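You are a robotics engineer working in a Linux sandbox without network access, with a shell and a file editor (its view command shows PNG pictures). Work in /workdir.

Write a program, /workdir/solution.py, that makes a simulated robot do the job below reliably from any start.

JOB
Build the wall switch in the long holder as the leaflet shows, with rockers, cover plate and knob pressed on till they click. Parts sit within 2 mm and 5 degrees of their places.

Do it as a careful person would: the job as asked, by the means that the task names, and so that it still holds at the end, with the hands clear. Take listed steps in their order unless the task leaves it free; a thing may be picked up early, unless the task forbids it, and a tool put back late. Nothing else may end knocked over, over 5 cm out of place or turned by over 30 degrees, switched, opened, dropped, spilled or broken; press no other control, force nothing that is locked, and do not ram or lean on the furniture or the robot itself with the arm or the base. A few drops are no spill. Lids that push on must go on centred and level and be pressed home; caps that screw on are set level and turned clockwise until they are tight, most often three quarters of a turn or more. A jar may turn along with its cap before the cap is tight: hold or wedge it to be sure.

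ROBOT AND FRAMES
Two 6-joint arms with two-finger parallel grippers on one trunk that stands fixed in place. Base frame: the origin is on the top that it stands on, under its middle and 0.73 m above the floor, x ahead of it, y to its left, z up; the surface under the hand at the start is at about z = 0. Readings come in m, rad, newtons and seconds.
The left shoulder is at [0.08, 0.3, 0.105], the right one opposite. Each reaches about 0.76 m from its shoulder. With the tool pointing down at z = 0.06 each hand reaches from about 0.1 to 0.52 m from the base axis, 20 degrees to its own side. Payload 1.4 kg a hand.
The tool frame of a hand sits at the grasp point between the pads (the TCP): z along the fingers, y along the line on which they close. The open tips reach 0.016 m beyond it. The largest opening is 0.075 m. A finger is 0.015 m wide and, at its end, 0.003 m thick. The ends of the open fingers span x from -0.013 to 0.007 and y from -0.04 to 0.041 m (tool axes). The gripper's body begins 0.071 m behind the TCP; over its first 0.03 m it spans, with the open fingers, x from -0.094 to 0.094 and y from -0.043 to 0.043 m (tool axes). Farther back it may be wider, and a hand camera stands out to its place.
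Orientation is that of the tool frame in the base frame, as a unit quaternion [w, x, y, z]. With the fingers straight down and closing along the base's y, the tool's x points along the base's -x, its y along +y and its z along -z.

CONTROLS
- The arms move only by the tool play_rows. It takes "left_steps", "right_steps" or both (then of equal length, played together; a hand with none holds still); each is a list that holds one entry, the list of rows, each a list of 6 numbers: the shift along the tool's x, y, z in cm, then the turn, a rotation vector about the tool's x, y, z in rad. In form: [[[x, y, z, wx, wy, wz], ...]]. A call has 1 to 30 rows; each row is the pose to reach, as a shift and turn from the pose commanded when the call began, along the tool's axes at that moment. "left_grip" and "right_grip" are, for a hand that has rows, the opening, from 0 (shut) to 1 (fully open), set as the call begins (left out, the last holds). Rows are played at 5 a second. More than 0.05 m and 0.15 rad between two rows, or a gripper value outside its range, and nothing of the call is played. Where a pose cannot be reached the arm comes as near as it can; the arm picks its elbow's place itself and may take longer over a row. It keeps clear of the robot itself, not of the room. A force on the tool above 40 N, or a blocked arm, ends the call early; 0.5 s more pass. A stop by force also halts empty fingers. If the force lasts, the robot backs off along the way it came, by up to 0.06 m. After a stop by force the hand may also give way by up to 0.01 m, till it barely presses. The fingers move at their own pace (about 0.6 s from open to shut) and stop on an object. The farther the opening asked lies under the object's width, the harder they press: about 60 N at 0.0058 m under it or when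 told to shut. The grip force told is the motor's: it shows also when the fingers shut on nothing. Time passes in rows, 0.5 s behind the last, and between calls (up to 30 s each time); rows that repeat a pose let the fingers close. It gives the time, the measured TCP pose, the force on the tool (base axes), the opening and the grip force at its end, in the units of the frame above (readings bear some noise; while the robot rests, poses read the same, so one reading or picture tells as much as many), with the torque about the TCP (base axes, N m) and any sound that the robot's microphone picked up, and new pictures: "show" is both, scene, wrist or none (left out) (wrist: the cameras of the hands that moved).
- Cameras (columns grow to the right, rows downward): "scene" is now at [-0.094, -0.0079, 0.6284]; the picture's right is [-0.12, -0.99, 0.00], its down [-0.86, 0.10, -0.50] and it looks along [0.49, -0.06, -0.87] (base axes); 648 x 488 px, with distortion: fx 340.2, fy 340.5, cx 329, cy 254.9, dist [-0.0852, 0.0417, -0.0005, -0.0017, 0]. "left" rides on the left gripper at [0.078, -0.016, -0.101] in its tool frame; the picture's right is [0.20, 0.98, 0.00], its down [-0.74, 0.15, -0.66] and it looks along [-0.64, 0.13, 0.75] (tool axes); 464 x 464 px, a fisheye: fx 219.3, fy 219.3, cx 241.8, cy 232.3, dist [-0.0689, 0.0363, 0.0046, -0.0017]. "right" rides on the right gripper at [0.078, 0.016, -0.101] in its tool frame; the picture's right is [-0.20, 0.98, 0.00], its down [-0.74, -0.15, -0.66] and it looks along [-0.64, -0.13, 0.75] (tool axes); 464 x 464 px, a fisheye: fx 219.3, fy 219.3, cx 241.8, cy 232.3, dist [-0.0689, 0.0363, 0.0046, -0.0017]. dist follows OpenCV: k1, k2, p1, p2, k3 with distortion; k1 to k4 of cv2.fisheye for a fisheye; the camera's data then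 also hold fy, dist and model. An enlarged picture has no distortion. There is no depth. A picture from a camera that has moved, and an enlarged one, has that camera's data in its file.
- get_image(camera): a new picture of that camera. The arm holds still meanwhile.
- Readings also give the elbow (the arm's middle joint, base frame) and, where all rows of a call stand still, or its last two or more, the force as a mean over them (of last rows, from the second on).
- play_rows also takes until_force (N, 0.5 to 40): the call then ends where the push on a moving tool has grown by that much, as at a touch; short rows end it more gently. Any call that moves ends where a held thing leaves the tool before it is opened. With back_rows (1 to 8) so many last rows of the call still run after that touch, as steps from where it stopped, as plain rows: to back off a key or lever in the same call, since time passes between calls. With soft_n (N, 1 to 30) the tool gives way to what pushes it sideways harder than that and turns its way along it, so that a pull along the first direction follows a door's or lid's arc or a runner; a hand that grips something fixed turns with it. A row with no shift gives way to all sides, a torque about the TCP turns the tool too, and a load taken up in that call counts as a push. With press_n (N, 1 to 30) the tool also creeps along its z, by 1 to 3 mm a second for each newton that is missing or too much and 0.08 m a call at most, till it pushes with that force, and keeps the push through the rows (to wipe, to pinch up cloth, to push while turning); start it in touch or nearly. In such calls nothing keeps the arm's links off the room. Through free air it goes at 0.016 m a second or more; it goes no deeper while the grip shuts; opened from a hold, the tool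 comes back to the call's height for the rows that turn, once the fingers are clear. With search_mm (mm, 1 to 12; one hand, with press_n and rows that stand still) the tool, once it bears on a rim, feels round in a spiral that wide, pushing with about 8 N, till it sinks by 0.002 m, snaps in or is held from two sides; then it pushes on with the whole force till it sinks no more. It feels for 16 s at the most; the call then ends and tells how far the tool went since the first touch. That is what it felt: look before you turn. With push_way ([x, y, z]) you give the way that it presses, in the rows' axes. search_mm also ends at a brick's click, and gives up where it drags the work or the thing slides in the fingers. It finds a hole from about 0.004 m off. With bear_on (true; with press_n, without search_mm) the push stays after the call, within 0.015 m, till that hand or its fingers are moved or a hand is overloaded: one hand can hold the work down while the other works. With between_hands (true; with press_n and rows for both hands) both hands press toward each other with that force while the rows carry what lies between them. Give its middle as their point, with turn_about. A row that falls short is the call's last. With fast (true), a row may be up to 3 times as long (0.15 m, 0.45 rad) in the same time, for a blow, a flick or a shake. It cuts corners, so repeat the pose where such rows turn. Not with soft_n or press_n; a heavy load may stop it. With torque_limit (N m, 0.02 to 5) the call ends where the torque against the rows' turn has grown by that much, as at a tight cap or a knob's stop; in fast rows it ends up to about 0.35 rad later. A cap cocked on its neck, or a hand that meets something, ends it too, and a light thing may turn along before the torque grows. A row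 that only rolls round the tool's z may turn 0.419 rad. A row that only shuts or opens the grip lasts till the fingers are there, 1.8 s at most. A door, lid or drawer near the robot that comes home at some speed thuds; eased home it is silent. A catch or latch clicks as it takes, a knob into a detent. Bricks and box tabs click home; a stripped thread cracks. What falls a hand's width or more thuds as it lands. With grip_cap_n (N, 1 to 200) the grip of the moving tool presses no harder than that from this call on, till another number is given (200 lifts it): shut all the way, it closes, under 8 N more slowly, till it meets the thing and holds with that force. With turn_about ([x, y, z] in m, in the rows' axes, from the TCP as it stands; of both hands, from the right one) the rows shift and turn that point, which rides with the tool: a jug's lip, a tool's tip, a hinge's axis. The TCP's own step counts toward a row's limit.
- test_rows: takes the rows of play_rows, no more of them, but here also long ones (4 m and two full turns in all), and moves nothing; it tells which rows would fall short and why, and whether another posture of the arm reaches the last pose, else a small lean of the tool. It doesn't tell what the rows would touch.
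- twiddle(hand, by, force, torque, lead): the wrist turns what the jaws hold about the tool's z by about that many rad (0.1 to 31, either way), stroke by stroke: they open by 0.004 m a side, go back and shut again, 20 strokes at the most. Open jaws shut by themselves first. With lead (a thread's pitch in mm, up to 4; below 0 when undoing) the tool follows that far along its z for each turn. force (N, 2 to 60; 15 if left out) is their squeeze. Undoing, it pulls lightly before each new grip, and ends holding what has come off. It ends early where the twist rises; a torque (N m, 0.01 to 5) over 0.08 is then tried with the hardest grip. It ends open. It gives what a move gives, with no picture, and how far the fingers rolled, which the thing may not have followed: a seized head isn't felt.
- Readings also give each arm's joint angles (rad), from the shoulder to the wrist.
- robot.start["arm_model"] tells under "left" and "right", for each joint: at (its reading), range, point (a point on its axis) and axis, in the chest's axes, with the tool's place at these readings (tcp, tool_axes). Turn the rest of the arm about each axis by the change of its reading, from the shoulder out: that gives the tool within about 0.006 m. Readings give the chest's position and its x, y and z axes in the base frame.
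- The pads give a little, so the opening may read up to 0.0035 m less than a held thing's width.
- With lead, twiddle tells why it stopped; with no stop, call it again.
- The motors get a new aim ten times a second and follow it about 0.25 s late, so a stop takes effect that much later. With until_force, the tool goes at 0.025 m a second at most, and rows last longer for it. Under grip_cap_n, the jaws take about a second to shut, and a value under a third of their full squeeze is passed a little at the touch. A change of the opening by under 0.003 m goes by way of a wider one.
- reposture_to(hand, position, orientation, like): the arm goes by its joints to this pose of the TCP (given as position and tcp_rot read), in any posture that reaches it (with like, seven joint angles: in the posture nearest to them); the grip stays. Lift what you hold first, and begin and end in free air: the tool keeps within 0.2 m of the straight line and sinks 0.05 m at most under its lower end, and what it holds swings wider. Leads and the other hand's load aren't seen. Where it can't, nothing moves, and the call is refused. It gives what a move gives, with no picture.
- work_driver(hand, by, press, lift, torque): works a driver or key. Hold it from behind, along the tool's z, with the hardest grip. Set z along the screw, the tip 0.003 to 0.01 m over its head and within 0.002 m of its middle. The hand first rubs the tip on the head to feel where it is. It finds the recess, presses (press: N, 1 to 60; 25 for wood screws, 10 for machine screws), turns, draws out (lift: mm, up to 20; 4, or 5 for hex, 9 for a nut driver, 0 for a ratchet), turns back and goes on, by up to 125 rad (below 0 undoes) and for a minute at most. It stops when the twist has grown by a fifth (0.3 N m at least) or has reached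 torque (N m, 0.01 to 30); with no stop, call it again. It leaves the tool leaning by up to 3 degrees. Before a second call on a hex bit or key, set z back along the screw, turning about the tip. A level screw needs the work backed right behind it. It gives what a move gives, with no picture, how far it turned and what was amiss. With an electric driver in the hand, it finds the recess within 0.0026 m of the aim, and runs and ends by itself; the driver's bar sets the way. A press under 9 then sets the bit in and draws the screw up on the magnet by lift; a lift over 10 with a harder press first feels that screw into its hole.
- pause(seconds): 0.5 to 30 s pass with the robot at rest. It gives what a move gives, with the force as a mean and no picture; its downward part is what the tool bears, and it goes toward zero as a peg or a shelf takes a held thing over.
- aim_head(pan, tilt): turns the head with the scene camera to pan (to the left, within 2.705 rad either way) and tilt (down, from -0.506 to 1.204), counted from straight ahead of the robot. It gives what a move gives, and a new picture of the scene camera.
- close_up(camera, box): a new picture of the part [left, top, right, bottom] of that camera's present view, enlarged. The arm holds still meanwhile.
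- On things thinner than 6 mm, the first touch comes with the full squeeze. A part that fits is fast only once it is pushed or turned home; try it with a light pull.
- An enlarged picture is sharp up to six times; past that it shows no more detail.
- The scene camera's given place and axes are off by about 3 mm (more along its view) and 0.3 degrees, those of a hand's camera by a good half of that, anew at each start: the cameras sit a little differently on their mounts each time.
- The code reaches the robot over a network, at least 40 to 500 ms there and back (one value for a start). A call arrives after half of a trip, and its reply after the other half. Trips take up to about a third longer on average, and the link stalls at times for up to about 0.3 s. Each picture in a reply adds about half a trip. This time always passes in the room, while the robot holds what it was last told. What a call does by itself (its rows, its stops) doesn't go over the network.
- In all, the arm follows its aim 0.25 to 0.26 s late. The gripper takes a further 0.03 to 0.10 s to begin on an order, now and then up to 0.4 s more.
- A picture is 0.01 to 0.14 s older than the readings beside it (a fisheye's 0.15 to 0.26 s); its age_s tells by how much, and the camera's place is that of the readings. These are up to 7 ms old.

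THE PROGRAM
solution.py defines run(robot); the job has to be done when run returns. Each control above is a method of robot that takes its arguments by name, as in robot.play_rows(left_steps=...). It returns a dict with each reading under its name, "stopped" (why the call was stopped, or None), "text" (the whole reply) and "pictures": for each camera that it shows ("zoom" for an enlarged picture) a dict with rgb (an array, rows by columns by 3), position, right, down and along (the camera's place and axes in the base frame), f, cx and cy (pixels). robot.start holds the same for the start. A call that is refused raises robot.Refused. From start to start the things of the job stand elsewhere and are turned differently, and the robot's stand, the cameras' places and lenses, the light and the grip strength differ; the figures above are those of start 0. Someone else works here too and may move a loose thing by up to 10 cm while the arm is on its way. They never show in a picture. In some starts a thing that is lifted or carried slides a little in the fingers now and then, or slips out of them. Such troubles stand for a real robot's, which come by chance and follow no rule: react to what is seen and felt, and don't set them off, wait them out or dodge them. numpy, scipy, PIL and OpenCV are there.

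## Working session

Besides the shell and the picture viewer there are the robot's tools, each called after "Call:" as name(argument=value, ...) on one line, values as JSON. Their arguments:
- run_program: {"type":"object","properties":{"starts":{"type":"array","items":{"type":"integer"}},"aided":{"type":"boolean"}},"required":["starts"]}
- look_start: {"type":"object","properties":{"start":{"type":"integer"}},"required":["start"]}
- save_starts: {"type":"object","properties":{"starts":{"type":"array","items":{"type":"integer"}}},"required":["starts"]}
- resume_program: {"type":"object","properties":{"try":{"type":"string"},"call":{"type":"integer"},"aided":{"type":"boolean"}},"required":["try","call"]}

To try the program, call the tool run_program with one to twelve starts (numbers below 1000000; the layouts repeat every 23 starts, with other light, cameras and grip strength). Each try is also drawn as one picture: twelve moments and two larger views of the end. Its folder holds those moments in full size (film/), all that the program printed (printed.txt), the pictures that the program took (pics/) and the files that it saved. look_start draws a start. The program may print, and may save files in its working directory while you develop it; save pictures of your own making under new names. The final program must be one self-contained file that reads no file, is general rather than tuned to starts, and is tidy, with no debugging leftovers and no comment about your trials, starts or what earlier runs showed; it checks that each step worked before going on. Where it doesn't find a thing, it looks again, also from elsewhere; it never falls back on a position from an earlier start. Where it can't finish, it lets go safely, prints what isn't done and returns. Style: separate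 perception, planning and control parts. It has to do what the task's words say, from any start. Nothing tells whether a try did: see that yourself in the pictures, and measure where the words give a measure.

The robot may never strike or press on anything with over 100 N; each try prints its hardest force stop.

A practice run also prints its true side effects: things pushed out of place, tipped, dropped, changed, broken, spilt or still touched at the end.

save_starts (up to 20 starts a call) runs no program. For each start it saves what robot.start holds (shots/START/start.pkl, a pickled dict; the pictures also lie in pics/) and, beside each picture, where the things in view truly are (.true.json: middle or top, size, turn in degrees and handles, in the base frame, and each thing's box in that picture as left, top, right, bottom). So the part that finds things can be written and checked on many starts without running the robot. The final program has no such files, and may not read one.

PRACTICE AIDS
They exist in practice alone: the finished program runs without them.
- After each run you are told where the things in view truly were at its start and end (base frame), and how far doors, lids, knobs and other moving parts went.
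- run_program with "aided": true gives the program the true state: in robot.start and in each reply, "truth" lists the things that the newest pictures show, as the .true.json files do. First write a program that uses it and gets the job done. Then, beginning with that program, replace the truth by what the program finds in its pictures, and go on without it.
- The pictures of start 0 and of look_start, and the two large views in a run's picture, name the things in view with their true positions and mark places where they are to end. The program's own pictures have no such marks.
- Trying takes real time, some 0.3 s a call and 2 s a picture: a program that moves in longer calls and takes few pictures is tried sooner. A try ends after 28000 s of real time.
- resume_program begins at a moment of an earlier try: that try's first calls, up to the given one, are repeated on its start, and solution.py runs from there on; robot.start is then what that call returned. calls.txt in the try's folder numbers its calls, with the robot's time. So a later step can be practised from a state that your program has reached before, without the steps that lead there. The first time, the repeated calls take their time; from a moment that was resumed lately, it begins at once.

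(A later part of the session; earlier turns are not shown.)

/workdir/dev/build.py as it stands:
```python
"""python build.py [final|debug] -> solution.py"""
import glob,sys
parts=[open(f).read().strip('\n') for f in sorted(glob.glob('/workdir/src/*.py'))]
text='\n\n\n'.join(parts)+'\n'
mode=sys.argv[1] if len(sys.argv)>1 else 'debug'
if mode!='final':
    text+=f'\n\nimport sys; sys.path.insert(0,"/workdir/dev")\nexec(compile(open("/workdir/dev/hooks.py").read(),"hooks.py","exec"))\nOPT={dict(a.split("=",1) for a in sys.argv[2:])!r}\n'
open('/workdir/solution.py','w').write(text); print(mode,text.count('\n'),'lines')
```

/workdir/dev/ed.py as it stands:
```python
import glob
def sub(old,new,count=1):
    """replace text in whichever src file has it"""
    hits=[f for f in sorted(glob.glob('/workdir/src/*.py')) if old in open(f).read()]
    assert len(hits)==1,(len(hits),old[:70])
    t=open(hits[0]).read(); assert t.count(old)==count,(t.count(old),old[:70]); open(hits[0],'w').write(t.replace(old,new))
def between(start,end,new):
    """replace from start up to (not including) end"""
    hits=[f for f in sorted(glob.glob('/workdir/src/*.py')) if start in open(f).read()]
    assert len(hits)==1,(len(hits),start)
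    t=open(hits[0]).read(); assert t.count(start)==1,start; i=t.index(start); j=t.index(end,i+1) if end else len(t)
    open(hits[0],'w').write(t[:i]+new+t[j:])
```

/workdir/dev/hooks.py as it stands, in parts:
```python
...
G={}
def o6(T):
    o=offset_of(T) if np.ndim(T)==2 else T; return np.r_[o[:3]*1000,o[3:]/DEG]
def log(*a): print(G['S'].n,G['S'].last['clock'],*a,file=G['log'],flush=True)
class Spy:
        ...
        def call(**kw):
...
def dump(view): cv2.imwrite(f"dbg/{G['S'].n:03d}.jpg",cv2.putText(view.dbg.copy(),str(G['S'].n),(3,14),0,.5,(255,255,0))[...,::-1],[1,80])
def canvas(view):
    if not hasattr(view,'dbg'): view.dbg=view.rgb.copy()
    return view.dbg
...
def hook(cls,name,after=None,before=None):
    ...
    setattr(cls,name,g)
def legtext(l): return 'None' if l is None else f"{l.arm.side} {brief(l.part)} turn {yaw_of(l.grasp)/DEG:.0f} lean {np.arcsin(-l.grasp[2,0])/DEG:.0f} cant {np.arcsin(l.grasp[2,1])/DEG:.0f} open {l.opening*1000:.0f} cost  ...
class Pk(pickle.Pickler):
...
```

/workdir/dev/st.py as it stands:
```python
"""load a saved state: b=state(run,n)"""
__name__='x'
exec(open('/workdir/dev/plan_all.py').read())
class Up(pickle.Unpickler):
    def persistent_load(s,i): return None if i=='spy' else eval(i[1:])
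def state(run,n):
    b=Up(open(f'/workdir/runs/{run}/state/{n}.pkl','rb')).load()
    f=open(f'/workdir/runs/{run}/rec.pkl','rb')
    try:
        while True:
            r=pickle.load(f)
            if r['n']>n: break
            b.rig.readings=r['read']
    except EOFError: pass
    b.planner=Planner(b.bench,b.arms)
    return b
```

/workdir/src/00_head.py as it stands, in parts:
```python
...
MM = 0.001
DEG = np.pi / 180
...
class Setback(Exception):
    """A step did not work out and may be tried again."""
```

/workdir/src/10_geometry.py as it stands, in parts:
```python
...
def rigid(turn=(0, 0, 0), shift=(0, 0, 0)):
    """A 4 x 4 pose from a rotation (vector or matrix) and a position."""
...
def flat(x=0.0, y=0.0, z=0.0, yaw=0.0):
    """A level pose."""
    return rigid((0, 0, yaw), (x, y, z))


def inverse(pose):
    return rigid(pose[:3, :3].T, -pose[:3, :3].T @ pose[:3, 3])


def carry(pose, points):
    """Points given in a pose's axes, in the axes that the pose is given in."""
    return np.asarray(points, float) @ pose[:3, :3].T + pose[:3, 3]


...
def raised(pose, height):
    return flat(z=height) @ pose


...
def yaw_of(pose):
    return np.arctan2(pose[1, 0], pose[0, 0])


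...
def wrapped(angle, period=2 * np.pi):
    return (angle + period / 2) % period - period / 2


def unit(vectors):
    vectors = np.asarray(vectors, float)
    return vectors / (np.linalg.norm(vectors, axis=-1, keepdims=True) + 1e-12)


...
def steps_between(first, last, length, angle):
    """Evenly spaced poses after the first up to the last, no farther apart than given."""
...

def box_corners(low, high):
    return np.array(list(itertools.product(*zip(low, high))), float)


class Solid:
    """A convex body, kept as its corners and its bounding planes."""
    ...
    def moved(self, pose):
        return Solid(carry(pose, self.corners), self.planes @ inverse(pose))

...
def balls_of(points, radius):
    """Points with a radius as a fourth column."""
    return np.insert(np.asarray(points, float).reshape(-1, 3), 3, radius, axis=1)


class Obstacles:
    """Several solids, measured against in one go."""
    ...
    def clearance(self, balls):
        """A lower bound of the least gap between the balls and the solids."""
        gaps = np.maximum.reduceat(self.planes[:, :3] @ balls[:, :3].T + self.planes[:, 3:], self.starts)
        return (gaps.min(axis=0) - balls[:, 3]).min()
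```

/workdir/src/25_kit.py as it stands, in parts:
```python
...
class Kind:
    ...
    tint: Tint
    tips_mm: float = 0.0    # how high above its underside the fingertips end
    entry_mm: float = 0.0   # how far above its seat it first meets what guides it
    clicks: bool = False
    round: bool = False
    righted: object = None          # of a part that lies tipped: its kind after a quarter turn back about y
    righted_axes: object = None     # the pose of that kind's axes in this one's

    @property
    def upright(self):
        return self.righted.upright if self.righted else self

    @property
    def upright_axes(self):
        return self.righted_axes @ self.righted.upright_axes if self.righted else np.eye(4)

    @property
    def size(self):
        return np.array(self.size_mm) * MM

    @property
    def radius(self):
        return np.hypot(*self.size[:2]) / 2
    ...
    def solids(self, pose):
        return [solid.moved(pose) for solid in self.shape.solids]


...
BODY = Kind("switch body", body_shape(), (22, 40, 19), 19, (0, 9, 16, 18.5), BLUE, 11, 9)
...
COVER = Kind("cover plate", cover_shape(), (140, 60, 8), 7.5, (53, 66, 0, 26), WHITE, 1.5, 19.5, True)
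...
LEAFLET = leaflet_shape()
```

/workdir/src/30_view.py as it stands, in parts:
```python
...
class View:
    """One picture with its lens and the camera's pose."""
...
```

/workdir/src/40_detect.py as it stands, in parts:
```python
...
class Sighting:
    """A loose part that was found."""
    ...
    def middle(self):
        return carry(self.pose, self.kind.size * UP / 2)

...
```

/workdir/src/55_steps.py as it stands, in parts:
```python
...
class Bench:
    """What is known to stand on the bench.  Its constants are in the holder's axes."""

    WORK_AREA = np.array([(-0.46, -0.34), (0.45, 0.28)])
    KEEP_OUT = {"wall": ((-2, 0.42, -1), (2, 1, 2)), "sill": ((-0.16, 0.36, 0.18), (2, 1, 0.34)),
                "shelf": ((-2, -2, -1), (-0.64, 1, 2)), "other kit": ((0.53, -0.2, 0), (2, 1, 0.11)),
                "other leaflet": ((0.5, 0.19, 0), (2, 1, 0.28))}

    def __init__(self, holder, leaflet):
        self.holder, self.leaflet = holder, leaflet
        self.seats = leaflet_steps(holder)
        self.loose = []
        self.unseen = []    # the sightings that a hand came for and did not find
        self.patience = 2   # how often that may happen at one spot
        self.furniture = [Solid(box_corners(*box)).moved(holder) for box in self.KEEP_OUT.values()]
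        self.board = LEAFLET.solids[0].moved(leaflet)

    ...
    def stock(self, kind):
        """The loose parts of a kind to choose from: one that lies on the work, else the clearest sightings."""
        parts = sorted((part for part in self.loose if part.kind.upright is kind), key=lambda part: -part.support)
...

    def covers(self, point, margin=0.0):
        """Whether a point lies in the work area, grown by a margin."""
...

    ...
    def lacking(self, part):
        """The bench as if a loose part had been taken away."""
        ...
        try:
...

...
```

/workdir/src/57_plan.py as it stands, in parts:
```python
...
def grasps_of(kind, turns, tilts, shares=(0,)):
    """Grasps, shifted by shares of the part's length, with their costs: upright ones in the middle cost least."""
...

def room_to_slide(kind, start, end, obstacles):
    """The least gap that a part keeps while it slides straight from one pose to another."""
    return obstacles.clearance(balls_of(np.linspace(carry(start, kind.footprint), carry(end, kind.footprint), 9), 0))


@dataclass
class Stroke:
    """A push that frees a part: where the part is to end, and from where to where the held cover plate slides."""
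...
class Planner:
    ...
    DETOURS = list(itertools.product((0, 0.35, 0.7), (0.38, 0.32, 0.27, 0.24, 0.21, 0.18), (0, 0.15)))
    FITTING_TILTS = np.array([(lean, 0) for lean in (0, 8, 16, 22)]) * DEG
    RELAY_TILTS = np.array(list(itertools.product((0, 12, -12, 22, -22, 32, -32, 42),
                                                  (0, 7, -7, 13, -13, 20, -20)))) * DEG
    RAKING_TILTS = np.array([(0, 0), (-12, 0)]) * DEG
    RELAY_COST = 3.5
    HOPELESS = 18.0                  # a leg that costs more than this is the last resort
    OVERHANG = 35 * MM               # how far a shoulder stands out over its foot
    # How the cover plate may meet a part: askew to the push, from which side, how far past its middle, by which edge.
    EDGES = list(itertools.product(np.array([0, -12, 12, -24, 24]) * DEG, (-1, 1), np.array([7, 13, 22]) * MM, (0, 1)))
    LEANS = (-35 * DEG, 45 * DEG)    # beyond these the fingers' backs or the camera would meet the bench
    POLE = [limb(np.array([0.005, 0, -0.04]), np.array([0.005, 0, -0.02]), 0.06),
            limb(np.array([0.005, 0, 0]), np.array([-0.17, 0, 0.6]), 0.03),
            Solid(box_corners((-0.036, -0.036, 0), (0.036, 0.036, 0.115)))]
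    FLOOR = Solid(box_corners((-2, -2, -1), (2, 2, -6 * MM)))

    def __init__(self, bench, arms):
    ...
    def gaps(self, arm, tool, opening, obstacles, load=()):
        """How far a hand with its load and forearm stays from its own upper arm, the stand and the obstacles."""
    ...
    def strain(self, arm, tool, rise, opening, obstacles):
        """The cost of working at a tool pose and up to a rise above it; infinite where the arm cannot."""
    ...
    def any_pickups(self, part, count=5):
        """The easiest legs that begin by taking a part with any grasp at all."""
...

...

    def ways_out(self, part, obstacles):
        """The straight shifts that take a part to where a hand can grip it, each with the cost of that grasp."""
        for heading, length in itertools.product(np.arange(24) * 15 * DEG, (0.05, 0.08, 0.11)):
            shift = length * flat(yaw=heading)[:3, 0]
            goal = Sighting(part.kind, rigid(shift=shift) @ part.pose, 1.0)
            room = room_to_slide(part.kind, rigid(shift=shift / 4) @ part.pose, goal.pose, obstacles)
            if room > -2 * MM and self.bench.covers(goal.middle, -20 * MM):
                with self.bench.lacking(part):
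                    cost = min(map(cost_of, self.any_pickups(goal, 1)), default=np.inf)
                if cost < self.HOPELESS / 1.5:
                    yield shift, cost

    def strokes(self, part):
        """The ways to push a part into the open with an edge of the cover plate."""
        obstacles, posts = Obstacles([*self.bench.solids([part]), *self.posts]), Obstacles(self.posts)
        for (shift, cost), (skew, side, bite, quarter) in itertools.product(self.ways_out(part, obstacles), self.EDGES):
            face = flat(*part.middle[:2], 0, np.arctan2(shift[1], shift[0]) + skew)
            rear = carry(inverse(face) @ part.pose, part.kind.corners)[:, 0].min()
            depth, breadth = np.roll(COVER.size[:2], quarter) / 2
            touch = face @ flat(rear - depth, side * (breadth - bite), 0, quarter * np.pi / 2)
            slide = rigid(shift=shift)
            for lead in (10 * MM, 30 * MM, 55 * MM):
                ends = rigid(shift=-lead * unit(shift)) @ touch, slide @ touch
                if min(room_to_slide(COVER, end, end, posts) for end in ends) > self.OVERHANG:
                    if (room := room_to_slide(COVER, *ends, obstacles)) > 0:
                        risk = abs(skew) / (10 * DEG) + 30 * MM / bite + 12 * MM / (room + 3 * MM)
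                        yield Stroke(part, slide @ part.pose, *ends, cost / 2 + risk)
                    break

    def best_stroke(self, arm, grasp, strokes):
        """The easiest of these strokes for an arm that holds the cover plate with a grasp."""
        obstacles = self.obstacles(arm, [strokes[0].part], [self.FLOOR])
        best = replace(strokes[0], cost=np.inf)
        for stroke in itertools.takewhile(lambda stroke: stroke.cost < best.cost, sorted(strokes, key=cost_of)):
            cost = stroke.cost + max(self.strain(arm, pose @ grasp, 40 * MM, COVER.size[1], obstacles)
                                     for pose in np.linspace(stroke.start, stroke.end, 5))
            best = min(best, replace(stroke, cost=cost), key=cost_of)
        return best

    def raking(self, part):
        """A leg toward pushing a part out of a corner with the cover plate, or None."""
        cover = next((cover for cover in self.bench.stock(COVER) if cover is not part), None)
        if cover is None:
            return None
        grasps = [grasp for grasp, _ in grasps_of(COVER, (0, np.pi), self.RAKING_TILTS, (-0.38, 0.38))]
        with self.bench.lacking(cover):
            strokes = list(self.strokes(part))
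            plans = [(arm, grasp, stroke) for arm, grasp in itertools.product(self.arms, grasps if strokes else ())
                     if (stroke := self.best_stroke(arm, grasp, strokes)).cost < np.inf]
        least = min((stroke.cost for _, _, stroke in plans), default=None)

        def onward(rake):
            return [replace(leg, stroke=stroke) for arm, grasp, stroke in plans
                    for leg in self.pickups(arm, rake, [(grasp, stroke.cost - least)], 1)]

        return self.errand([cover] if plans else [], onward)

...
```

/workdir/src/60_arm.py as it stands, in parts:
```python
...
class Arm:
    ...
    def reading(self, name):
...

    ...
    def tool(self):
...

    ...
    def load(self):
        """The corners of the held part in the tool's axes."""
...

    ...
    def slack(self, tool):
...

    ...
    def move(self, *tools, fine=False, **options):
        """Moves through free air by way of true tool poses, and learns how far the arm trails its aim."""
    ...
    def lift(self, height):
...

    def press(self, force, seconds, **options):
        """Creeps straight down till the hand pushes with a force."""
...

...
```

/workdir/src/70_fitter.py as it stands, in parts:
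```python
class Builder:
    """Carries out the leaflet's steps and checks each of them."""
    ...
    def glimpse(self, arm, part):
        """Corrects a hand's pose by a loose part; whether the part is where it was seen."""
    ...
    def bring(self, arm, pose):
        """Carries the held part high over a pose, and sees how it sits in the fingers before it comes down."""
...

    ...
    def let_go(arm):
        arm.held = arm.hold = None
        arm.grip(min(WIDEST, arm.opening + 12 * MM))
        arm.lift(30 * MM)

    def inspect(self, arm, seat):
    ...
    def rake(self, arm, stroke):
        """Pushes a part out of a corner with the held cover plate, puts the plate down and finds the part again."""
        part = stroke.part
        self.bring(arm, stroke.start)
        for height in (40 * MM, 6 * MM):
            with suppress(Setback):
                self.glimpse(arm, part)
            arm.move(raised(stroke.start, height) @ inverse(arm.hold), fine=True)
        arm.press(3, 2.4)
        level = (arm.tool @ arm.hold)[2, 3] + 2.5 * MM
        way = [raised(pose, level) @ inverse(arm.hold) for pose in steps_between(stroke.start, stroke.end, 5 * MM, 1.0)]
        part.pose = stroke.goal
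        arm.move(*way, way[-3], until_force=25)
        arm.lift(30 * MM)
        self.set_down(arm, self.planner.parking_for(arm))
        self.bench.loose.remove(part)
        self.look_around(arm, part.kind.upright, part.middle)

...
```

View /workdir/dev/m.png

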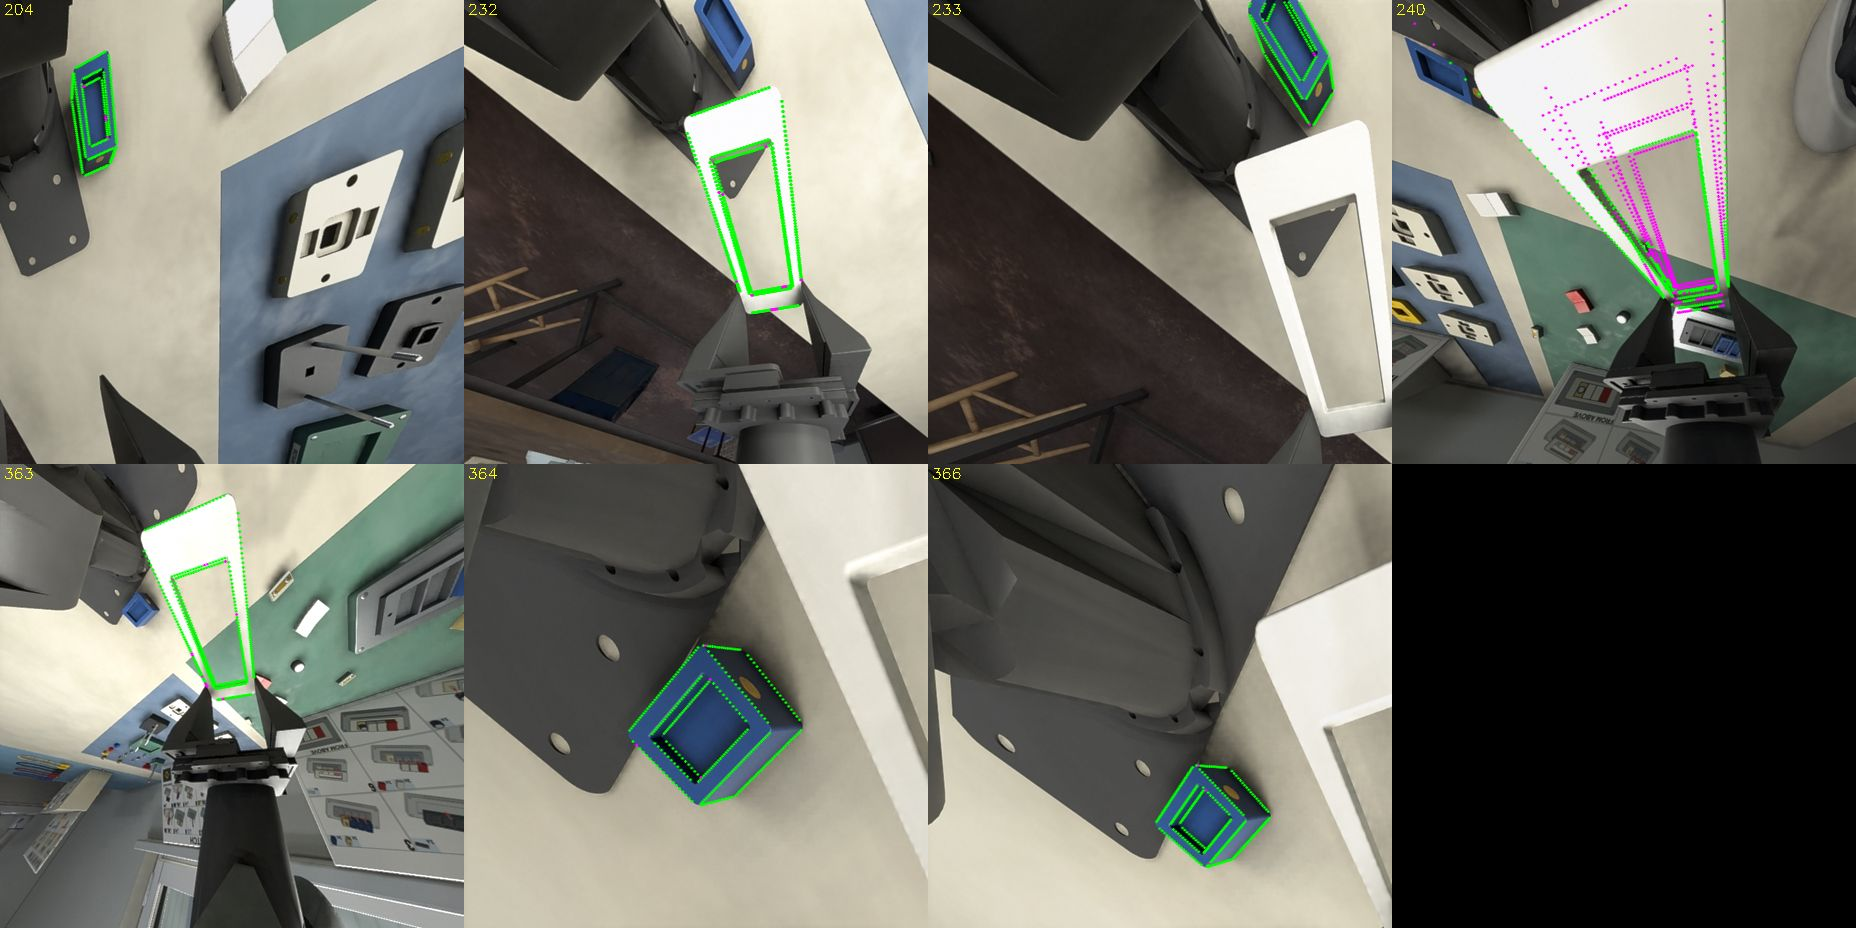

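```bash
cd /workdir && export OMP_NUM_THREADS=1 OPENBLAS_NUM_THREADS=1 && cat > dev/e.py <<'E'
exec(open('/workdir/dev/ed.py').read())
between('''def room_to_slide(''','''@dataclass
class Leg:''','''def room_to_slide(kind, way, obstacles):
    """The least gap that a part keeps while it slides through level poses."""
    return obstacles.clearance(balls_of([carry(pose, kind.footprint) for pose in path_through(way, 12 * MM)], 0))


@dataclass
class Stroke:
    """A push that frees a part: where the part is to end, and the poses through which the held cover plate slides."""
    part: Sighting
    goal: np.ndarray
    way: list
    cost: float


''')
sub('''def box_corners(''','''def path_through(poses, length):
    """Poses that lead straight from each of these to the next, no farther apart than a length."""
    return [poses[0], *(step for pair in itertools.pairwise(poses) for step in steps_between(*pair, length, 1.0))]


def box_corners(''')
between('''    def ways_out(self''','''    def raking(self''','''    def ways_out(self, part, obstacles):
        """The headings and lengths of pushes that take a part to where a hand can grip it, with that grasp's cost."""
        for heading in yaw_of(part.pose) + np.arange(24) * 15 * DEG:
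            for length in (0.06, 0.09, 0.12, 0.15):
                shift = length * flat(yaw=heading)[:3, 0]
                goal = Sighting(part.kind, rigid(shift=shift) @ part.pose, 1.0)
                room = room_to_slide(part.kind, [rigid(shift=10 * MM * unit(shift)) @ part.pose, goal.pose], obstacles)
                if room < -3 * MM or not self.bench.covers(goal.middle, -20 * MM):
                    break
                with self.bench.lacking(part):
                    cost = min(map(cost_of, self.any_pickups(goal, 1)), default=np.inf)
                if cost < self.HOPELESS / 1.5:
                    yield heading, length, cost

    def strokes(self, part):
        """The ways to push a part into the open with an edge of the cover plate, which slips in behind it."""
        obstacles = Obstacles([*self.bench.solids([part]), self.bench.next_mat, *self.posts])
        posts = Obstacles(self.posts)
        for heading, length, cost in self.ways_out(part, obstacles):
            axes = flat(*part.middle[:2], 0, heading)
            goal = axes @ flat(length) @ inverse(axes) @ part.pose
            xs, ys, _ = carry(inverse(axes) @ part.pose, part.kind.corners).T
            first_touch = np.average(ys, weights=np.exp(-xs / (3 * MM)))
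            for side, bite, quarter in itertools.product((-1, 1), (8 * MM, 14 * MM, 24 * MM), (0, 1)):
                depth, breadth = np.roll(COVER.size[:2], quarter) / 2
                x, y, yaw = xs.min() - depth, breadth - bite - max(0.0, -side * first_touch), quarter * np.pi / 2
                entries = [axes @ flat(x - 9 * MM, side * (y + out * MM), 0, yaw) for out in (0, 20, 40)]
                end = axes @ flat(x + length, side * y, 0, yaw)
                open_air = [pose for pose in (*entries, end) if room_to_slide(COVER, [pose], posts) > self.OVERHANG]
                if len(open_air) > 1 and open_air[-1] is end:
                    way = [open_air[0], entries[0], end]
                    if (room := room_to_slide(COVER, way, obstacles)) > 0:
                        yield Stroke(part, goal, way, cost / 2 + 40 * MM / bite + 12 * MM / (room + 3 * MM))

    def best_stroke(self, arm, grasp, strokes):
        """The easiest of these strokes for an arm that holds the cover plate with a grasp."""
        obstacles = self.obstacles(arm, [strokes[0].part], [self.FLOOR, self.bench.next_mat])
        best = replace(strokes[0], cost=np.inf)
        for stroke in itertools.takewhile(lambda stroke: stroke.cost < best.cost, sorted(strokes, key=cost_of)):
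            cost = stroke.cost + max(self.strain(arm, pose @ grasp, 40 * MM, COVER.size[1], obstacles)
                                     for pose in path_through(stroke.way, 40 * MM))
            best = min(best, replace(stroke, cost=cost), key=cost_of)
        return best

''')
between('''    # How the cover plate may meet''','''    LEANS =''','')
sub('''        self.board = LEAFLET''','''        self.next_mat = Solid(box_corners(*self.NEXT_MAT)).moved(holder)
        self.board = LEAFLET''')
sub('''((0.5, 0.19, 0), (2, 1, 0.28))}
''','''((0.5, 0.19, 0), (2, 1, 0.28))}
    NEXT_MAT = (0.425, -0.09, 0), (2, 1, 0.02)    # where the flat parts of the other kit lie
''')
between('''        self.bring(arm, stroke.start)''','''        arm.lift(30 * MM)
        self.set_down''','''        self.bring(arm, stroke.way[0])
        for height in (40 * MM, 8 * MM, 6 * MM):
            with suppress(Setback):
                self.glimpse(arm, part)
            arm.move(raised(stroke.way[0], height) @ inverse(arm.hold), fine=True)
        arm.press(3, 2.4)
        level = (arm.tool @ arm.hold)[2, 3] + 2 * MM
        way = [raised(pose, level) @ inverse(arm.hold) for pose in path_through(stroke.way, 6 * MM)]
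        part.pose = stroke.goal
        for piece in itertools.batched(way + way[-2:-1], 4):
            arm.move(*piece, until_force=25)
''')
E
python dev/e.py && cat > dev/p_rake.py <<'E'
def _peek(s,r,*a,**k):
    if s.held is COVER and G.get('raking'):
        reply=s.rig.call('close_up',camera=s.side,box=[0,0,463,463]); v=View(reply['pictures']['zoom']); canvas(v); dump(v)
        T=[(t['name'][-5:],t['centre'],t['yaw'],t['tilt']) for t in G['S'].truth if t['name']=='cover plate' or t['name']==G['raking'].part.kind.name and t['centre'][0]<.22]
        log('    peek',o6(s.tool@s.hold@flat(z=.004)).round(1),s.reading('wrist_force'),T)
hook(Arm,'move',_peek); hook(Arm,'press',_peek)
hook(Builder,'rake',lambda s,r,*a:G.update(raking=None),lambda s,a,st:G.update(raking=st))
_fill=Builder.fill
def fill(s,seat):
    _fill(s,seat); raise Setback('enough')
Builder.fill=fill
E
python - <<'E'
import json,glob,pickle,numpy as np
L=pickle.load(open('/workdir/dev/layouts.pkl','rb'))
mine={n for l in (L.values() if isinstance(L,dict) else L) for n,p in l['parts']}
for s in (0,2,5,12):
    T=[t for f in glob.glob(f'/workdir/shots/{s}/pics/*.true.json') for t in (lambda j:j if isinstance(j,list) else j['things'])(json.load(open(f)))]
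    H=np.linalg.inv(L[s]['holder'])
    print(s,sorted({(tuple((H@np.r_[t['centre'],1])[:2].round(3).tolist()),t['name'],tuple(t['size'])) for t in T if t['name'] not in mine and 'centre' in t})[1:5])
print(max((np.linalg.inv(L[s]['holder'])@p)[0,3] for s in range(23) for n,p in L[s]['parts']))
E
python dev/build.py debug state=/workdir/runs/027_start92/state/221.pkl patch=/workdir/dev/p_rake.py
```

```text
0 [((0.467, -0.043), 'contact deck', (0.076, 0.056, 0.015)), ((0.467, 0.052), 'contact deck', (0.076, 0.056, 0.015))]
2 [((0.462, -0.044), 'contact deck', (0.076, 0.056, 0.015)), ((0.462, 0.051), 'contact deck', (0.076, 0.056, 0.015))]
5 [((0.46, 0.152), 'contact deck', (0.076, 0.056, 0.015)), ((0.58, 0.058), 'front plate', (0.076, 0.056, 0.017))]
12 [((0.466, 0.051), 'contact deck', (0.076, 0.056, 0.015)), ((0.466, 0.146), 'contact deck', (0.076, 0.056, 0.015))]
0.4044350746779549
debug 2491 lines
```

Call:
resume_program(try="027_start92", call=221, aided=true)

```text
start 92: the program crashed; ended at 396 s after 1 calls; force stops 0; side effects: none; picture: runs/028_start92/film.png
truly, at the start (base frame, m): switch frame middle [0.132, 0.119, 0.006], turned -91.0 degrees; switch body middle [0.206, -0.08, 0.01], turned -129.0 degrees; contact slider middle [0.205, -0.167, 0.006], turned 99.0 degrees; switch body middle [0.237, 0.099, 0.01], turned 144.0 degrees; contact slider middle [0.431, -0.345, 0.006], turned 171.0 degrees; switch body middle [0.148, -0.259, 0.01], turned -5.0 degrees; contact slider middle [0.422, -0.102, 0.006], turned -59.0 degrees; dimmer module middle [0.408, 0.064, 0.015], turned 163.0 degrees; red rocker middle [0.323, -0.252, 0.006], turned 119.0 degrees; white rocker middle [0.399, -0.242, 0.006], turned 116.0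 degrees; white rocker middle [0.211, -0.345, 0.006], turned 20.0 degrees; cover plate middle [0.363, 0.182, 0.004], turned 81.0 degrees; dimmer knob middle [0.332, -0.178, 0.008], turned 77.0 degrees; contact deck middle [0.37, -0.47, 0.008], turned -85.0 degrees; contact deck middle [0.465, -0.47, 0.008], turned -96.0 degrees; contact deck middle [0.275, -0.47, 0.008], turned -93.0 degrees
truly, at the end (base frame, m): switch frame middle [0.315, -0.005, 0.017], turned -90.0 degrees; switch body middle [0.315, 0.033, 0.024], turned -90.0 degrees; contact slider middle [0.205, -0.167, 0.006], turned 99.0 degrees; switch body middle [0.315, 0.007, 0.024], turned 90.0 degrees; contact slider middle [0.431, -0.345, 0.006], turned 171.0 degrees; switch body middle [0.113, -0.338, 0.01], turned -5.0 degrees; contact slider middle [0.422, -0.102, 0.006], turned -59.0 degrees; dimmer module middle [0.408, 0.064, 0.015], turned 163.0 degrees; red rocker middle [0.323, -0.252, 0.006], turned 119.0 degrees; white rocker middle [0.399, -0.242, 0.006], turned 116.0 degrees; white rocker middle [0.211, -0.345, 0.006], turned 20.0 degrees; cover plate middle [0.184, -0.001, 0.004], turned 120.0 degrees; dimmer knob middle [0.332, -0.178, 0.008], turned 77.0 degrees; contact deck middle [0.275, -0.47, 0.008], turned -93.0 degrees; rear plate middle [0.275, -0.59, 0.041], turned -86.0 degrees; contact deck middle [0.37, -0.47, 0.008], turned -85.0 degrees
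Traceback (most recent call last):
  File "hooks.py", line 132, in run
    try: _run(S)
         ~~~~^^^
  File "solution.py", line 2480, in run
    builder.build()
    ~~~~~~~~~~~~~^^
  File "solution.py", line 2462, in build
    self.fill(seat)
    ~~~~~~~~~^^^^^^
  File "<string>", line 10, in fill
  File "hooks.py", line 66, in g
    try: r=f(s,*a,**k)
           ~^^^^^^^^^^
  File "solution.py", line 2450, in fill
    if not (leg := self.choose(seat)):
                   ~~~~~~~~~~~^^^^^^
  File "solution.py", line 2422, in choose
    if leg := self.planner.next_leg(seat):
              ~~~~~~~~~~~~~~~~~~~~~^^^^^^
  File "hooks.py", line 66, in g
    try: r=f(s,*a,**k)
           ~^^^^^^^^^^
  File "solution.py", line 1628, in next_leg
    return next(filter(None, (remedy(part) for remedy in remedies for part in parts)), leg)
  File "solution.py", line 1628, in <genexpr>
    return next(filter(None, (remedy(part) for remedy in remedies for part in parts)), leg)
                              ~~~~~~^^^^^^
  File "solution.py", line 1596, in raking
    strokes = list(self.strokes(part))
  File "solution.py", line 1561, in strokes
    obstacles = Obstacles([*self.bench.solids([part]), self.bench.next_mat, *self.posts])
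                                                       ^^^^^^^^^^^^^^^^^^^
AttributeError: 'Bench' object has no attribute 'next_mat'
```

```bash
cd /workdir && cat > dev/e.py <<'E'
exec(open('/workdir/dev/ed.py').read())
sub('''        self.next_mat = Solid(box_corners(*self.NEXT_MAT)).moved(holder)
''','')
sub('''    NEXT_MAT = (0.425, -0.09, 0), (2, 1, 0.02)    # where the flat parts of the other kit lie
''','')
sub('''    @property
    def filled(self):''','''    @property
    def next_mat(self):
        """The solid within which the flat parts of the other kit lie."""
        return Solid(box_corners((0.425, -0.09, 0), (2, 1, 0.02))).moved(self.holder)

    @property
    def filled(self):''')
E
python dev/e.py; python dev/build.py debug state=/workdir/runs/027_start92/state/221.pkl patch=/workdir/dev/p_rake.py
```

```text
debug 2494 lines
```

Call:
resume_program(try="027_start92", call=221, aided=true)

```text
start 92: the program ran to its end; ended at 561 s after 47 calls; force stops 0; side effects: none; picture: runs/029_start92/film.png
truly, at the start (base frame, m): switch frame middle [0.132, 0.119, 0.006], turned -91.0 degrees; switch body middle [0.206, -0.08, 0.01], turned -129.0 degrees; contact slider middle [0.205, -0.167, 0.006], turned 99.0 degrees; switch body middle [0.237, 0.099, 0.01], turned 144.0 degrees; contact slider middle [0.431, -0.345, 0.006], turned 171.0 degrees; switch body middle [0.148, -0.259, 0.01], turned -5.0 degrees; contact slider middle [0.422, -0.102, 0.006], turned -59.0 degrees; dimmer module middle [0.408, 0.064, 0.015], turned 163.0 degrees; red rocker middle [0.323, -0.252, 0.006], turned 119.0 degrees; white rocker middle [0.399, -0.242, 0.006], turned 116.0 degrees; white rocker middle [0.211, -0.345, 0.006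], turned 20.0 degrees; cover plate middle [0.363, 0.182, 0.004], turned 81.0 degrees; dimmer knob middle [0.332, -0.178, 0.008], turned 77.0 degrees; contact deck middle [0.37, -0.47, 0.008], turned -85.0 degrees; contact deck middle [0.465, -0.47, 0.008], turned -96.0 degrees; contact deck middle [0.275, -0.47, 0.008], turned -93.0 degrees
truly, at the end (base frame, m): switch frame middle [0.315, -0.005, 0.017], turned -90.0 degrees; switch body middle [0.315, 0.033, 0.024], turned -90.0 degrees; contact slider middle [0.205, -0.167, 0.006], turned 99.0 degrees; switch body middle [0.315, 0.007, 0.024], turned 90.0 degrees; contact slider middle [0.431, -0.345, 0.006], turned 171.0 degrees; switch body middle [0.113, -0.338, 0.01], turned -5.0 degrees; contact slider middle [0.422, -0.102, 0.006], turned -59.0 degrees; dimmer module middle [0.408, 0.064, 0.015], turned 163.0 degrees; red rocker middle [0.323, -0.252, 0.006], turned 119.0 degrees; white rocker middle [0.399, -0.242, 0.006], turned 116.0 degrees; white rocker middle [0.163, -0.125, 0.006], turned 89.0 degrees; cover plate middle [0.184, -0.001, 0.004], turned 120.0 degrees; dimmer knob middle [0.332, -0.178, 0.008], turned 77.0 degrees; contact deck middle [0.275, -0.47, 0.008], turned -93.0 degrees; rear plate middle [0.275, -0.59, 0.041], turned -86.0 degrees; contact deck middle [0.37, -0.47, 0.008], turned -85.0 degrees
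Stopped: the switch body could not be fitted.
Not fitted: switch body, dimmer module, contact slider, contact slider, contact slider, red rocker, white rocker, white rocker, cover plate, dimmer knob
```

```bash
cd /workdir && grep -v "find \[\]\|tumbled\|locate\|watch" runs/029_start92/log.txt | head -70 | cut -c1-210
```

```text
221 388.8 rest left [0.16 0.47 0.15]
221 388.8 rest right [ 0.09 -0.5   0.15]
221 388.8 == 4 switch body
221 388.8 LEG right whi 208,-341 0.94 turn 90 lean -0 cant 0 open 39 cost 0.0 RELAY [ 160. -120.   90.] 45.1s
232 441.7   got 22.5 hold [ 0.  -0.3  0.9 -0.6  0.   0. ] err [-2.1  1.   1.5 -2.5 -2.4  1.1]
234 445.7   bring [0.95] hold [ 0.1 -0.9  1.1 -0.9 -0.4 -0.2]
239 454.8   set down []
239 454.8 LEG None 43.1s
241 491.4    find ['plate 184,2 0.95', 'plate 595,-96 0.67', 'plate 540,-56 0.60', 'plate 120,435 0.56', 'plate 658,-235 0.53', 'plate 322,-3 0.51']
242 491.4    find ['plate 182,1 0.91']
244 491.4    find ['whi 162,-123 0.89']
247 491.4    find ['red 320,-248 0.98', 'whi 396,-238 0.95']
248 491.4    find ['body 322,10 0.77', 'module 159,-121 0.85', 'slider 418,-99 0.91', 'slider 203,-165 0.81', 'red 320,-248 0.99', 'whi 396,-238 0.96']
249 491.4    find ['body 322,35 0.86', 'body 322,10 0.81', 'module 404,66 0.95', 'whi 320,-16 0.71']
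251 491.4    find ['slider 428,-340 0.74', 'whi 396,-238 0.94']
252 491.4    find ['slider 418,-99 0.73', 'whi 396,-238 0.91']
253 491.4    find ['module 404,66 0.94']
254 491.4 HEAD SCAN 11 ['plate 182,1 0.91', 'red 320,-248 0.99', 'knob 330,-173 0.99', 'body 115,-331 0.96', 'whi 396,-238 0.96', 'module 404,66 0.95', 'whi 162,-123 0.90', 'slider 418,-99 0.91', 'slider 203,-1
254 491.4 SEARCHED 11 missing []
254 491.4 LEG None 42.8s
255 540.9    find ['plate 184,2 0.97', 'plate 595,-96 0.67', 'plate 540,-56 0.59', 'plate 120,435 0.54', 'plate 322,-3 0.53', 'plate 658,-235 0.52']
256 540.9    find ['plate 182,1 0.90']
258 540.9    find ['whi 162,-123 0.89']
261 540.9    find ['red 320,-248 0.97', 'whi 396,-238 0.95']
262 540.9    find ['body 322,10 0.76', 'module 159,-121 0.86', 'slider 418,-99 0.91', 'slider 203,-165 0.82', 'red 320,-248 0.99', 'whi 396,-238 0.95']
263 540.9    find ['body 322,35 0.85', 'body 322,10 0.80', 'module 404,66 0.96', 'whi 320,-16 0.71']
265 540.9    find ['slider 428,-340 0.74', 'whi 396,-238 0.94']
266 540.9    find ['slider 418,-99 0.73', 'whi 396,-238 0.90']
267 540.9    find ['module 404,66 0.94']
268 540.9 HEAD SCAN 11 ['plate 182,1 0.90', 'red 320,-248 0.99', 'knob 330,-173 0.99', 'body 115,-331 0.96', 'module 404,66 0.96', 'whi 396,-238 0.95', 'whi 162,-123 0.90', 'slider 418,-99 0.91', 'slider 203,-1
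268 540.9 SEARCHED 11 missing []
268 540.9 LEG None 42.2s
268 540.9 !! SETBACK in fill : the switch body could not be fitted []
268 540.9 END real 319 cpu 205
```

```bash
cd /workdir && export OMP_NUM_THREADS=1 OPENBLAS_NUM_THREADS=1 && cat > dev/t57.py <<'E'
exec(open('/workdir/dev/st.py').read())
b=state('029_start92',239); P=b.planner; p=b.bench.stock(BODY)[0]; cover=b.bench.stock(COVER)[0]; print(o6(p.pose))
b.bench.loose.remove(cover)
ob=Obstacles([*b.bench.solids([p]), b.bench.next_mat, *P.posts])
W=list(P.ways_out(p,ob)); print([(round(wrapped(h)/DEG),l,round(c,1)) for h,l,c in W])
P.ways_out=lambda *a:W
S=sorted(P.strokes(p),key=cost_of); print(len(S))
a=b.arms[1]; ob=P.obstacles(a,[p],[P.FLOOR,b.bench.next_mat])
for s in S[:12]:
    print([o6(w)[[0,1,5]].round().tolist() for w in s.way],round(s.cost,1))
    for g,_ in grasps_of(COVER,(0,np.pi),[(0,0)],(-.38,.38)):
        if a.linkage.slack(s.way[1]@g)>-.1: print('    ',[(round(a.slack(w@g),2),(P.gaps(a,w@g,.06,ob)*1000).round().tolist(),round(P.strain(a,w@g,.04,.06,ob),1)) for w in s.way])
E
python dev/t57.py | sed 's/np.float64//g'
```

```text
[ 115.45 -331.11    0.      0.      0.    174.66]
[(-140, 0.12, (11.4)), (-140, 0.15, (5.7)), (-125, 0.12, (6.0)), (-110, 0.09, (7.0)), (-95, 0.06, (5.0)), (-95, 0.09, (4.1)), (-80, 0.06, (3.5)), (-80, 0.09, (0.1)), (-65, 0.06, (3.8)), (-65, 0.09, (1.4)), (-50, 0.06, (1.9)), (-50, 0.09, (0.0)), (-50, 0.12, (0.0)), (-35, 0.06, (1.5)), (-35, 0.09, (0.0)), (-35, 0.12, (0.0)), (-35, 0.15, (0.0)), (-20, 0.06, (1.4)), (-20, 0.09, (0.0)), (-20, 0.12, (0.0)), (-20, 0.15, (0.0)), (-5, 0.06, (2.0)), (-5, 0.09, (0.0)), (-5, 0.12, (0.0)), (-5, 0.15, (0.0)), (10, 0.06, (2.6)), (10, 0.09, (0.0)), (10, 0.12, (0.0)), (10, 0.15, (0.0)), (25, 0.06, (3.3)), (25, 0.09, (0.0)), (25, 0.12,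 (0.0)), (25, 0.15, (0.0)), (40, 0.06, (5.6)), (40, 0.09, (1.0)), (40, 0.12, (0.0)), (40, 0.15, (0.0)), (55, 0.06, (6.2)), (55, 0.09, (2.4)), (55, 0.12, (0.0)), (55, 0.15, (0.0)), (70, 0.06, (9.8)), (70, 0.09, (3.2)), (70, 0.12, (0.0)), (70, 0.15, (0.0)), (85, 0.09, (7.7)), (85, 0.12, (2.4)), (85, 0.15, (0.0)), (100, 0.15, (8.2))]
10
[[130.0, -444.0, 130.0], [104.0, -413.0, 130.0], [204.0, -331.0, 130.0]] 3.9
     [((0.62), [35.0, 37.0, -41.0], inf), ((0.61), [1.0, 37.0, -30.0], inf), ((0.62), [51.0, 75.0, 7.0], 0.0)]
     [((0.5), [-48.0, 11.0, 7.0], inf), ((0.4), [-45.0, -19.0, 7.0], inf), ((0.47), [-1.0, 21.0, 7.0], inf)]
     [((-0.6), [-42.0, -18.0, 7.0], inf), ((-0.16), [-52.0, -28.0, 7.0], inf), ((0.2), [-28.0, -6.0, 7.0], inf)]
[[130.0, -444.0, 130.0], [104.0, -413.0, 130.0], [227.0, -312.0, 130.0]] 3.9
     [((0.62), [35.0, 37.0, -41.0], inf), ((0.61), [1.0, 37.0, -30.0], inf), ((0.62), [74.0, 98.0, 7.0], 0.0)]
     [((0.5), [-48.0, 11.0, 7.0], inf), ((0.4), [-45.0, -19.0, 7.0], inf), ((0.53), [21.0, 37.0, 7.0], 0.0)]
     [((-0.6), [-42.0, -18.0, 7.0], inf), ((-0.16), [-52.0, -28.0, 7.0], inf), ((0.26), [2.0, -1.0, 7.0], inf)]
[[142.0, -425.0, 145.0], [125.0, -414.0, 145.0], [217.0, -284.0, 145.0]] 4.1
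     [((0.62), [25.0, 37.0, -25.0], inf), ((0.62), [9.0, 37.0, -14.0], inf), ((0.62), [62.0, 80.0, 7.0], 0.0)]
     [((0.47), [-37.0, 10.0, 7.0], inf), ((0.42), [-32.0, -5.0, 7.0], inf), ((0.51), [11.0, 35.0, 7.0], (1.6))]
     [((-0.27), [-34.0, -19.0, 7.0], inf), ((-0.03), [-38.0, -28.0, 7.0], inf), ((0.19), [-15.0, -6.0, 7.0], inf)]
[[121.0, -433.0, 130.0], [108.0, -418.0, 130.0], [207.0, -335.0, 130.0]] 6.0
     [((0.62), [23.0, 37.0, -40.0], inf), ((0.62), [6.0, 37.0, -35.0], inf), ((0.62), [54.0, 79.0, 7.0], 0.0)]
     [((0.46), [-53.0, 1.0, 7.0], inf), ((0.41), [-49.0, -15.0, 7.0], inf), ((0.49), [4.0, 25.0, 7.0], (4.8))]
[[121.0, -433.0, 130.0], [108.0, -418.0, 130.0], [231.0, -316.0, 130.0]] 6.0
     [((0.62), [23.0, 37.0, -40.0], inf), ((0.62), [6.0, 37.0, -35.0], inf), ((0.62), [76.0, 102.0, 7.0], 0.0)]
     [((0.46), [-53.0, 1.0, 7.0], inf), ((0.41), [-49.0, -15.0, 7.0], inf), ((0.55), [25.0, 37.0, 7.0], 0.0)]
[[102.0, -443.0, 115.0], [86.0, -406.0, 115.0], [230.0, -340.0, 115.0]] 6.1
     [((0.62), [27.0, 37.0, -29.0], inf), ((0.61), [-7.0, 30.0, -10.0], inf), ((0.62), [85.0, 97.0, 4.0], (1.0))]
     [((0.46), [-62.0, -5.0, 7.0], inf), ((0.37), [-49.0, -19.0, 7.0], inf), ((0.56), [31.0, 53.0, 7.0], 0.0)]
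     [((-0.81), [-42.0, -18.0, 7.0], inf), ((-0.36), [-61.0, -24.0, 7.0], inf), ((0.35), [19.0, 18.0, 7.0], (0.0))]
[[102.0, -443.0, 115.0], [86.0, -406.0, 115.0], [203.0, -353.0, 115.0]] 6.2
     [((0.62), [27.0, 37.0, -29.0], inf), ((0.61), [-7.0, 30.0, -10.0], inf), ((0.62), [61.0, 70.0, 7.0], 0.0)]
     [((0.46), [-62.0, -5.0, 7.0], inf), ((0.37), [-49.0, -19.0, 7.0], inf), ((0.49), [6.0, 25.0, 7.0], (3.1))]
     [((-0.81), [-42.0, -18.0, 7.0], inf), ((-0.36), [-61.0, -24.0, 7.0], inf), ((0.32), [-11.0, -2.0, 7.0], inf)]
[[147.0, -429.0, 145.0], [130.0, -417.0, 145.0], [222.0, -288.0, 145.0]] 7.4
     [((0.62), [30.0, 37.0, -29.0], inf), ((0.62), [14.0, 37.0, -17.0], inf), ((0.62), [65.0, 85.0, 7.0], 0.0)]
     [((0.49), [-36.0, 13.0, 7.0], inf), ((0.44), [-34.0, 0.0, 7.0], inf), ((0.52), [15.0, 37.0, 7.0], (0.7))]
     [((-0.32), [-33.0, -18.0, 7.0], inf), ((-0.11), [-36.0, -25.0, 7.0], inf), ((0.13), [-13.0, -6.0, 7.0], inf)]
[[105.0, -448.0, 115.0], [88.0, -412.0, 115.0], [205.0, -358.0, 115.0]] 7.5
     [((0.62), [32.0, 37.0, -35.0], inf), ((0.61), [-2.0, 35.0, -13.0], inf), ((0.62), [63.0, 72.0, 7.0], 0.0)]
     [((0.48), [-58.0, 0.0, 7.0], inf), ((0.38), [-54.0, -18.0, 7.0], inf), ((0.5), [10.0, 28.0, 7.0], (1.8))]
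[[105.0, -448.0, 115.0], [88.0, -412.0, 115.0], [233.0, -346.0, 115.0]] 7.6
     [((0.62), [32.0, 37.0, -35.0], inf), ((0.61), [-2.0, 35.0, -13.0], inf), ((0.62), [87.0, 100.0, 2.0], (2.1))]
     [((0.48), [-58.0, 0.0, 7.0], inf), ((0.38), [-54.0, -18.0, 7.0], inf), ((0.57), [34.0, 55.0, 7.0], 0.0)]
```

```bash
cd /workdir && export OMP_NUM_THREADS=1 OPENBLAS_NUM_THREADS=1 && cat > dev/e.py <<'E'
exec(open('/workdir/dev/ed.py').read())
between('''    def strokes(self''','''    def best_stroke(self''','''    def withdrawn(self, pose, direction):
        """A pose of the cover plate, shifted in a direction till no shoulder hangs over it; None if that is far."""
        posts = Obstacles(self.posts)
        poses = (rigid(shift=out * MM * direction) @ pose for out in (0, 15, 30, 45))
        return next((pose for pose in poses if room_to_slide(COVER, [pose], posts) > self.OVERHANG), None)

    def strokes(self, part):
        """The ways to push a part squarely into the open with an edge of the cover plate, slipped in behind it."""
        obstacles = Obstacles([*self.bench.solids([part]), self.bench.next_mat, *self.posts])
        for heading, length, cost in self.ways_out(part, obstacles):
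            axes = flat(*part.middle[:2], 0, heading)
            goal = rigid(shift=length * axes[:3, 0]) @ part.pose
            xs, ys, _ = carry(inverse(axes) @ part.pose, part.kind.corners).T
            first_touch = np.average(ys, weights=np.exp(-xs / (3 * MM)))
            for side, bite, quarter in itertools.product((-1, 1), (8 * MM, 14 * MM, 24 * MM), (0, 1)):
                depth, breadth = np.roll(COVER.size[:2], quarter) / 2
                aside = side * (breadth - bite - max(0.0, -side * first_touch))
                start, end = (axes @ flat(xs.min() - depth + x, aside, 0, quarter * 90 * DEG) for x in (-9 * MM, length))
                way = [self.withdrawn(start, side * axes[:3, 1]), start, end, self.withdrawn(end, side * axes[:3, 1])]
                if all(pose is not None for pose in way) and (room := room_to_slide(COVER, way, obstacles)) > 0:
                    yield Stroke(part, goal, way, cost / 2 + 50 * MM / bite + 12 * MM / (room + 3 * MM))

''')
sub("itertools.batched(way + way[-2:-1], 4)","itertools.batched(way, 4)")
E
python dev/e.py; sed -i 's/{o6(l.stroke.start)\[\[0,1,5\]\].round()} -> {o6(l.stroke.end)\[\[0,1\]\].round()}/{[o6(w)[[0,1,5]].round().astype(int).tolist() for w in l.stroke.way]} blade {inverse(l.grasp)[0,3]*1000:.0f}/' dev/hooks.py; python dev/build.py debug state=/workdir/runs/027_start92/state/221.pkl patch=/workdir/dev/p_rake.py
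```

```text
debug 2496 lines
```

Call:
resume_program(try="027_start92", call=221, aided=true)

```text
start 92: the program ran to its end; ended at 715 s after 147 calls; force stops 0; side effects: none; picture: runs/030_start92/film.png
truly, at the start (base frame, m): switch frame middle [0.132, 0.119, 0.006], turned -91.0 degrees; switch body middle [0.206, -0.08, 0.01], turned -129.0 degrees; contact slider middle [0.205, -0.167, 0.006], turned 99.0 degrees; switch body middle [0.237, 0.099, 0.01], turned 144.0 degrees; contact slider middle [0.431, -0.345, 0.006], turned 171.0 degrees; switch body middle [0.148, -0.259, 0.01], turned -5.0 degrees; contact slider middle [0.422, -0.102, 0.006], turned -59.0 degrees; dimmer module middle [0.408, 0.064, 0.015], turned 163.0 degrees; red rocker middle [0.323, -0.252, 0.006], turned 119.0 degrees; white rocker middle [0.399, -0.242, 0.006], turned 116.0 degrees; white rocker middle [0.211, -0.345, 0.006], turned 20.0 degrees; cover plate middle [0.363, 0.182, 0.004], turned 81.0 degrees; dimmer knob middle [0.332, -0.178, 0.008], turned 77.0 degrees; contact deck middle [0.37, -0.47, 0.008], turned -85.0 degrees; contact deck middle [0.465, -0.47, 0.008], turned -96.0 degrees; contact deck middle [0.275, -0.47, 0.008], turned -93.0 degrees
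truly, at the end (base frame, m): switch frame middle [0.315, -0.005, 0.017], turned -90.0 degrees; switch body middle [0.315, 0.032, 0.024], turned -90.0 degrees; contact slider middle [0.205, -0.167, 0.006], turned 99.0 degrees; switch body middle [0.315, 0.007, 0.024], turned 90.0 degrees; contact slider middle [0.431, -0.345, 0.006], turned 171.0 degrees; switch body middle [0.316, -0.018, 0.024], turned -90.0 degrees; contact slider middle [0.422, -0.102, 0.006], turned -59.0 degrees; dimmer module middle [0.408, 0.064, 0.015], turned 163.0 degrees; red rocker middle [0.323, -0.252, 0.006], turned 119.0 degrees; white rocker middle [0.399, -0.242, 0.006], turned 116.0 degrees; white rocker middle [0.163, -0.125, 0.006], turned 90.0 degrees; cover plate middle [0.165, -0.044, 0.004], turned -1.0 degrees; dimmer knob middle [0.332, -0.178, 0.008], turned 77.0 degrees; contact deck middle [0.275, -0.47, 0.008], turned -93.0 degrees; rear plate middle [0.275, -0.59, 0.041], turned -86.0 degrees; contact deck middle [0.37, -0.47, 0.008], turned -85.0 degrees
switch body: the right arm was stopped: it has no room there
Stopped: enough.
Not fitted: dimmer module, contact slider, contact slider, contact slider, red rocker, white rocker, white rocker, cover plate, dimmer knob
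```

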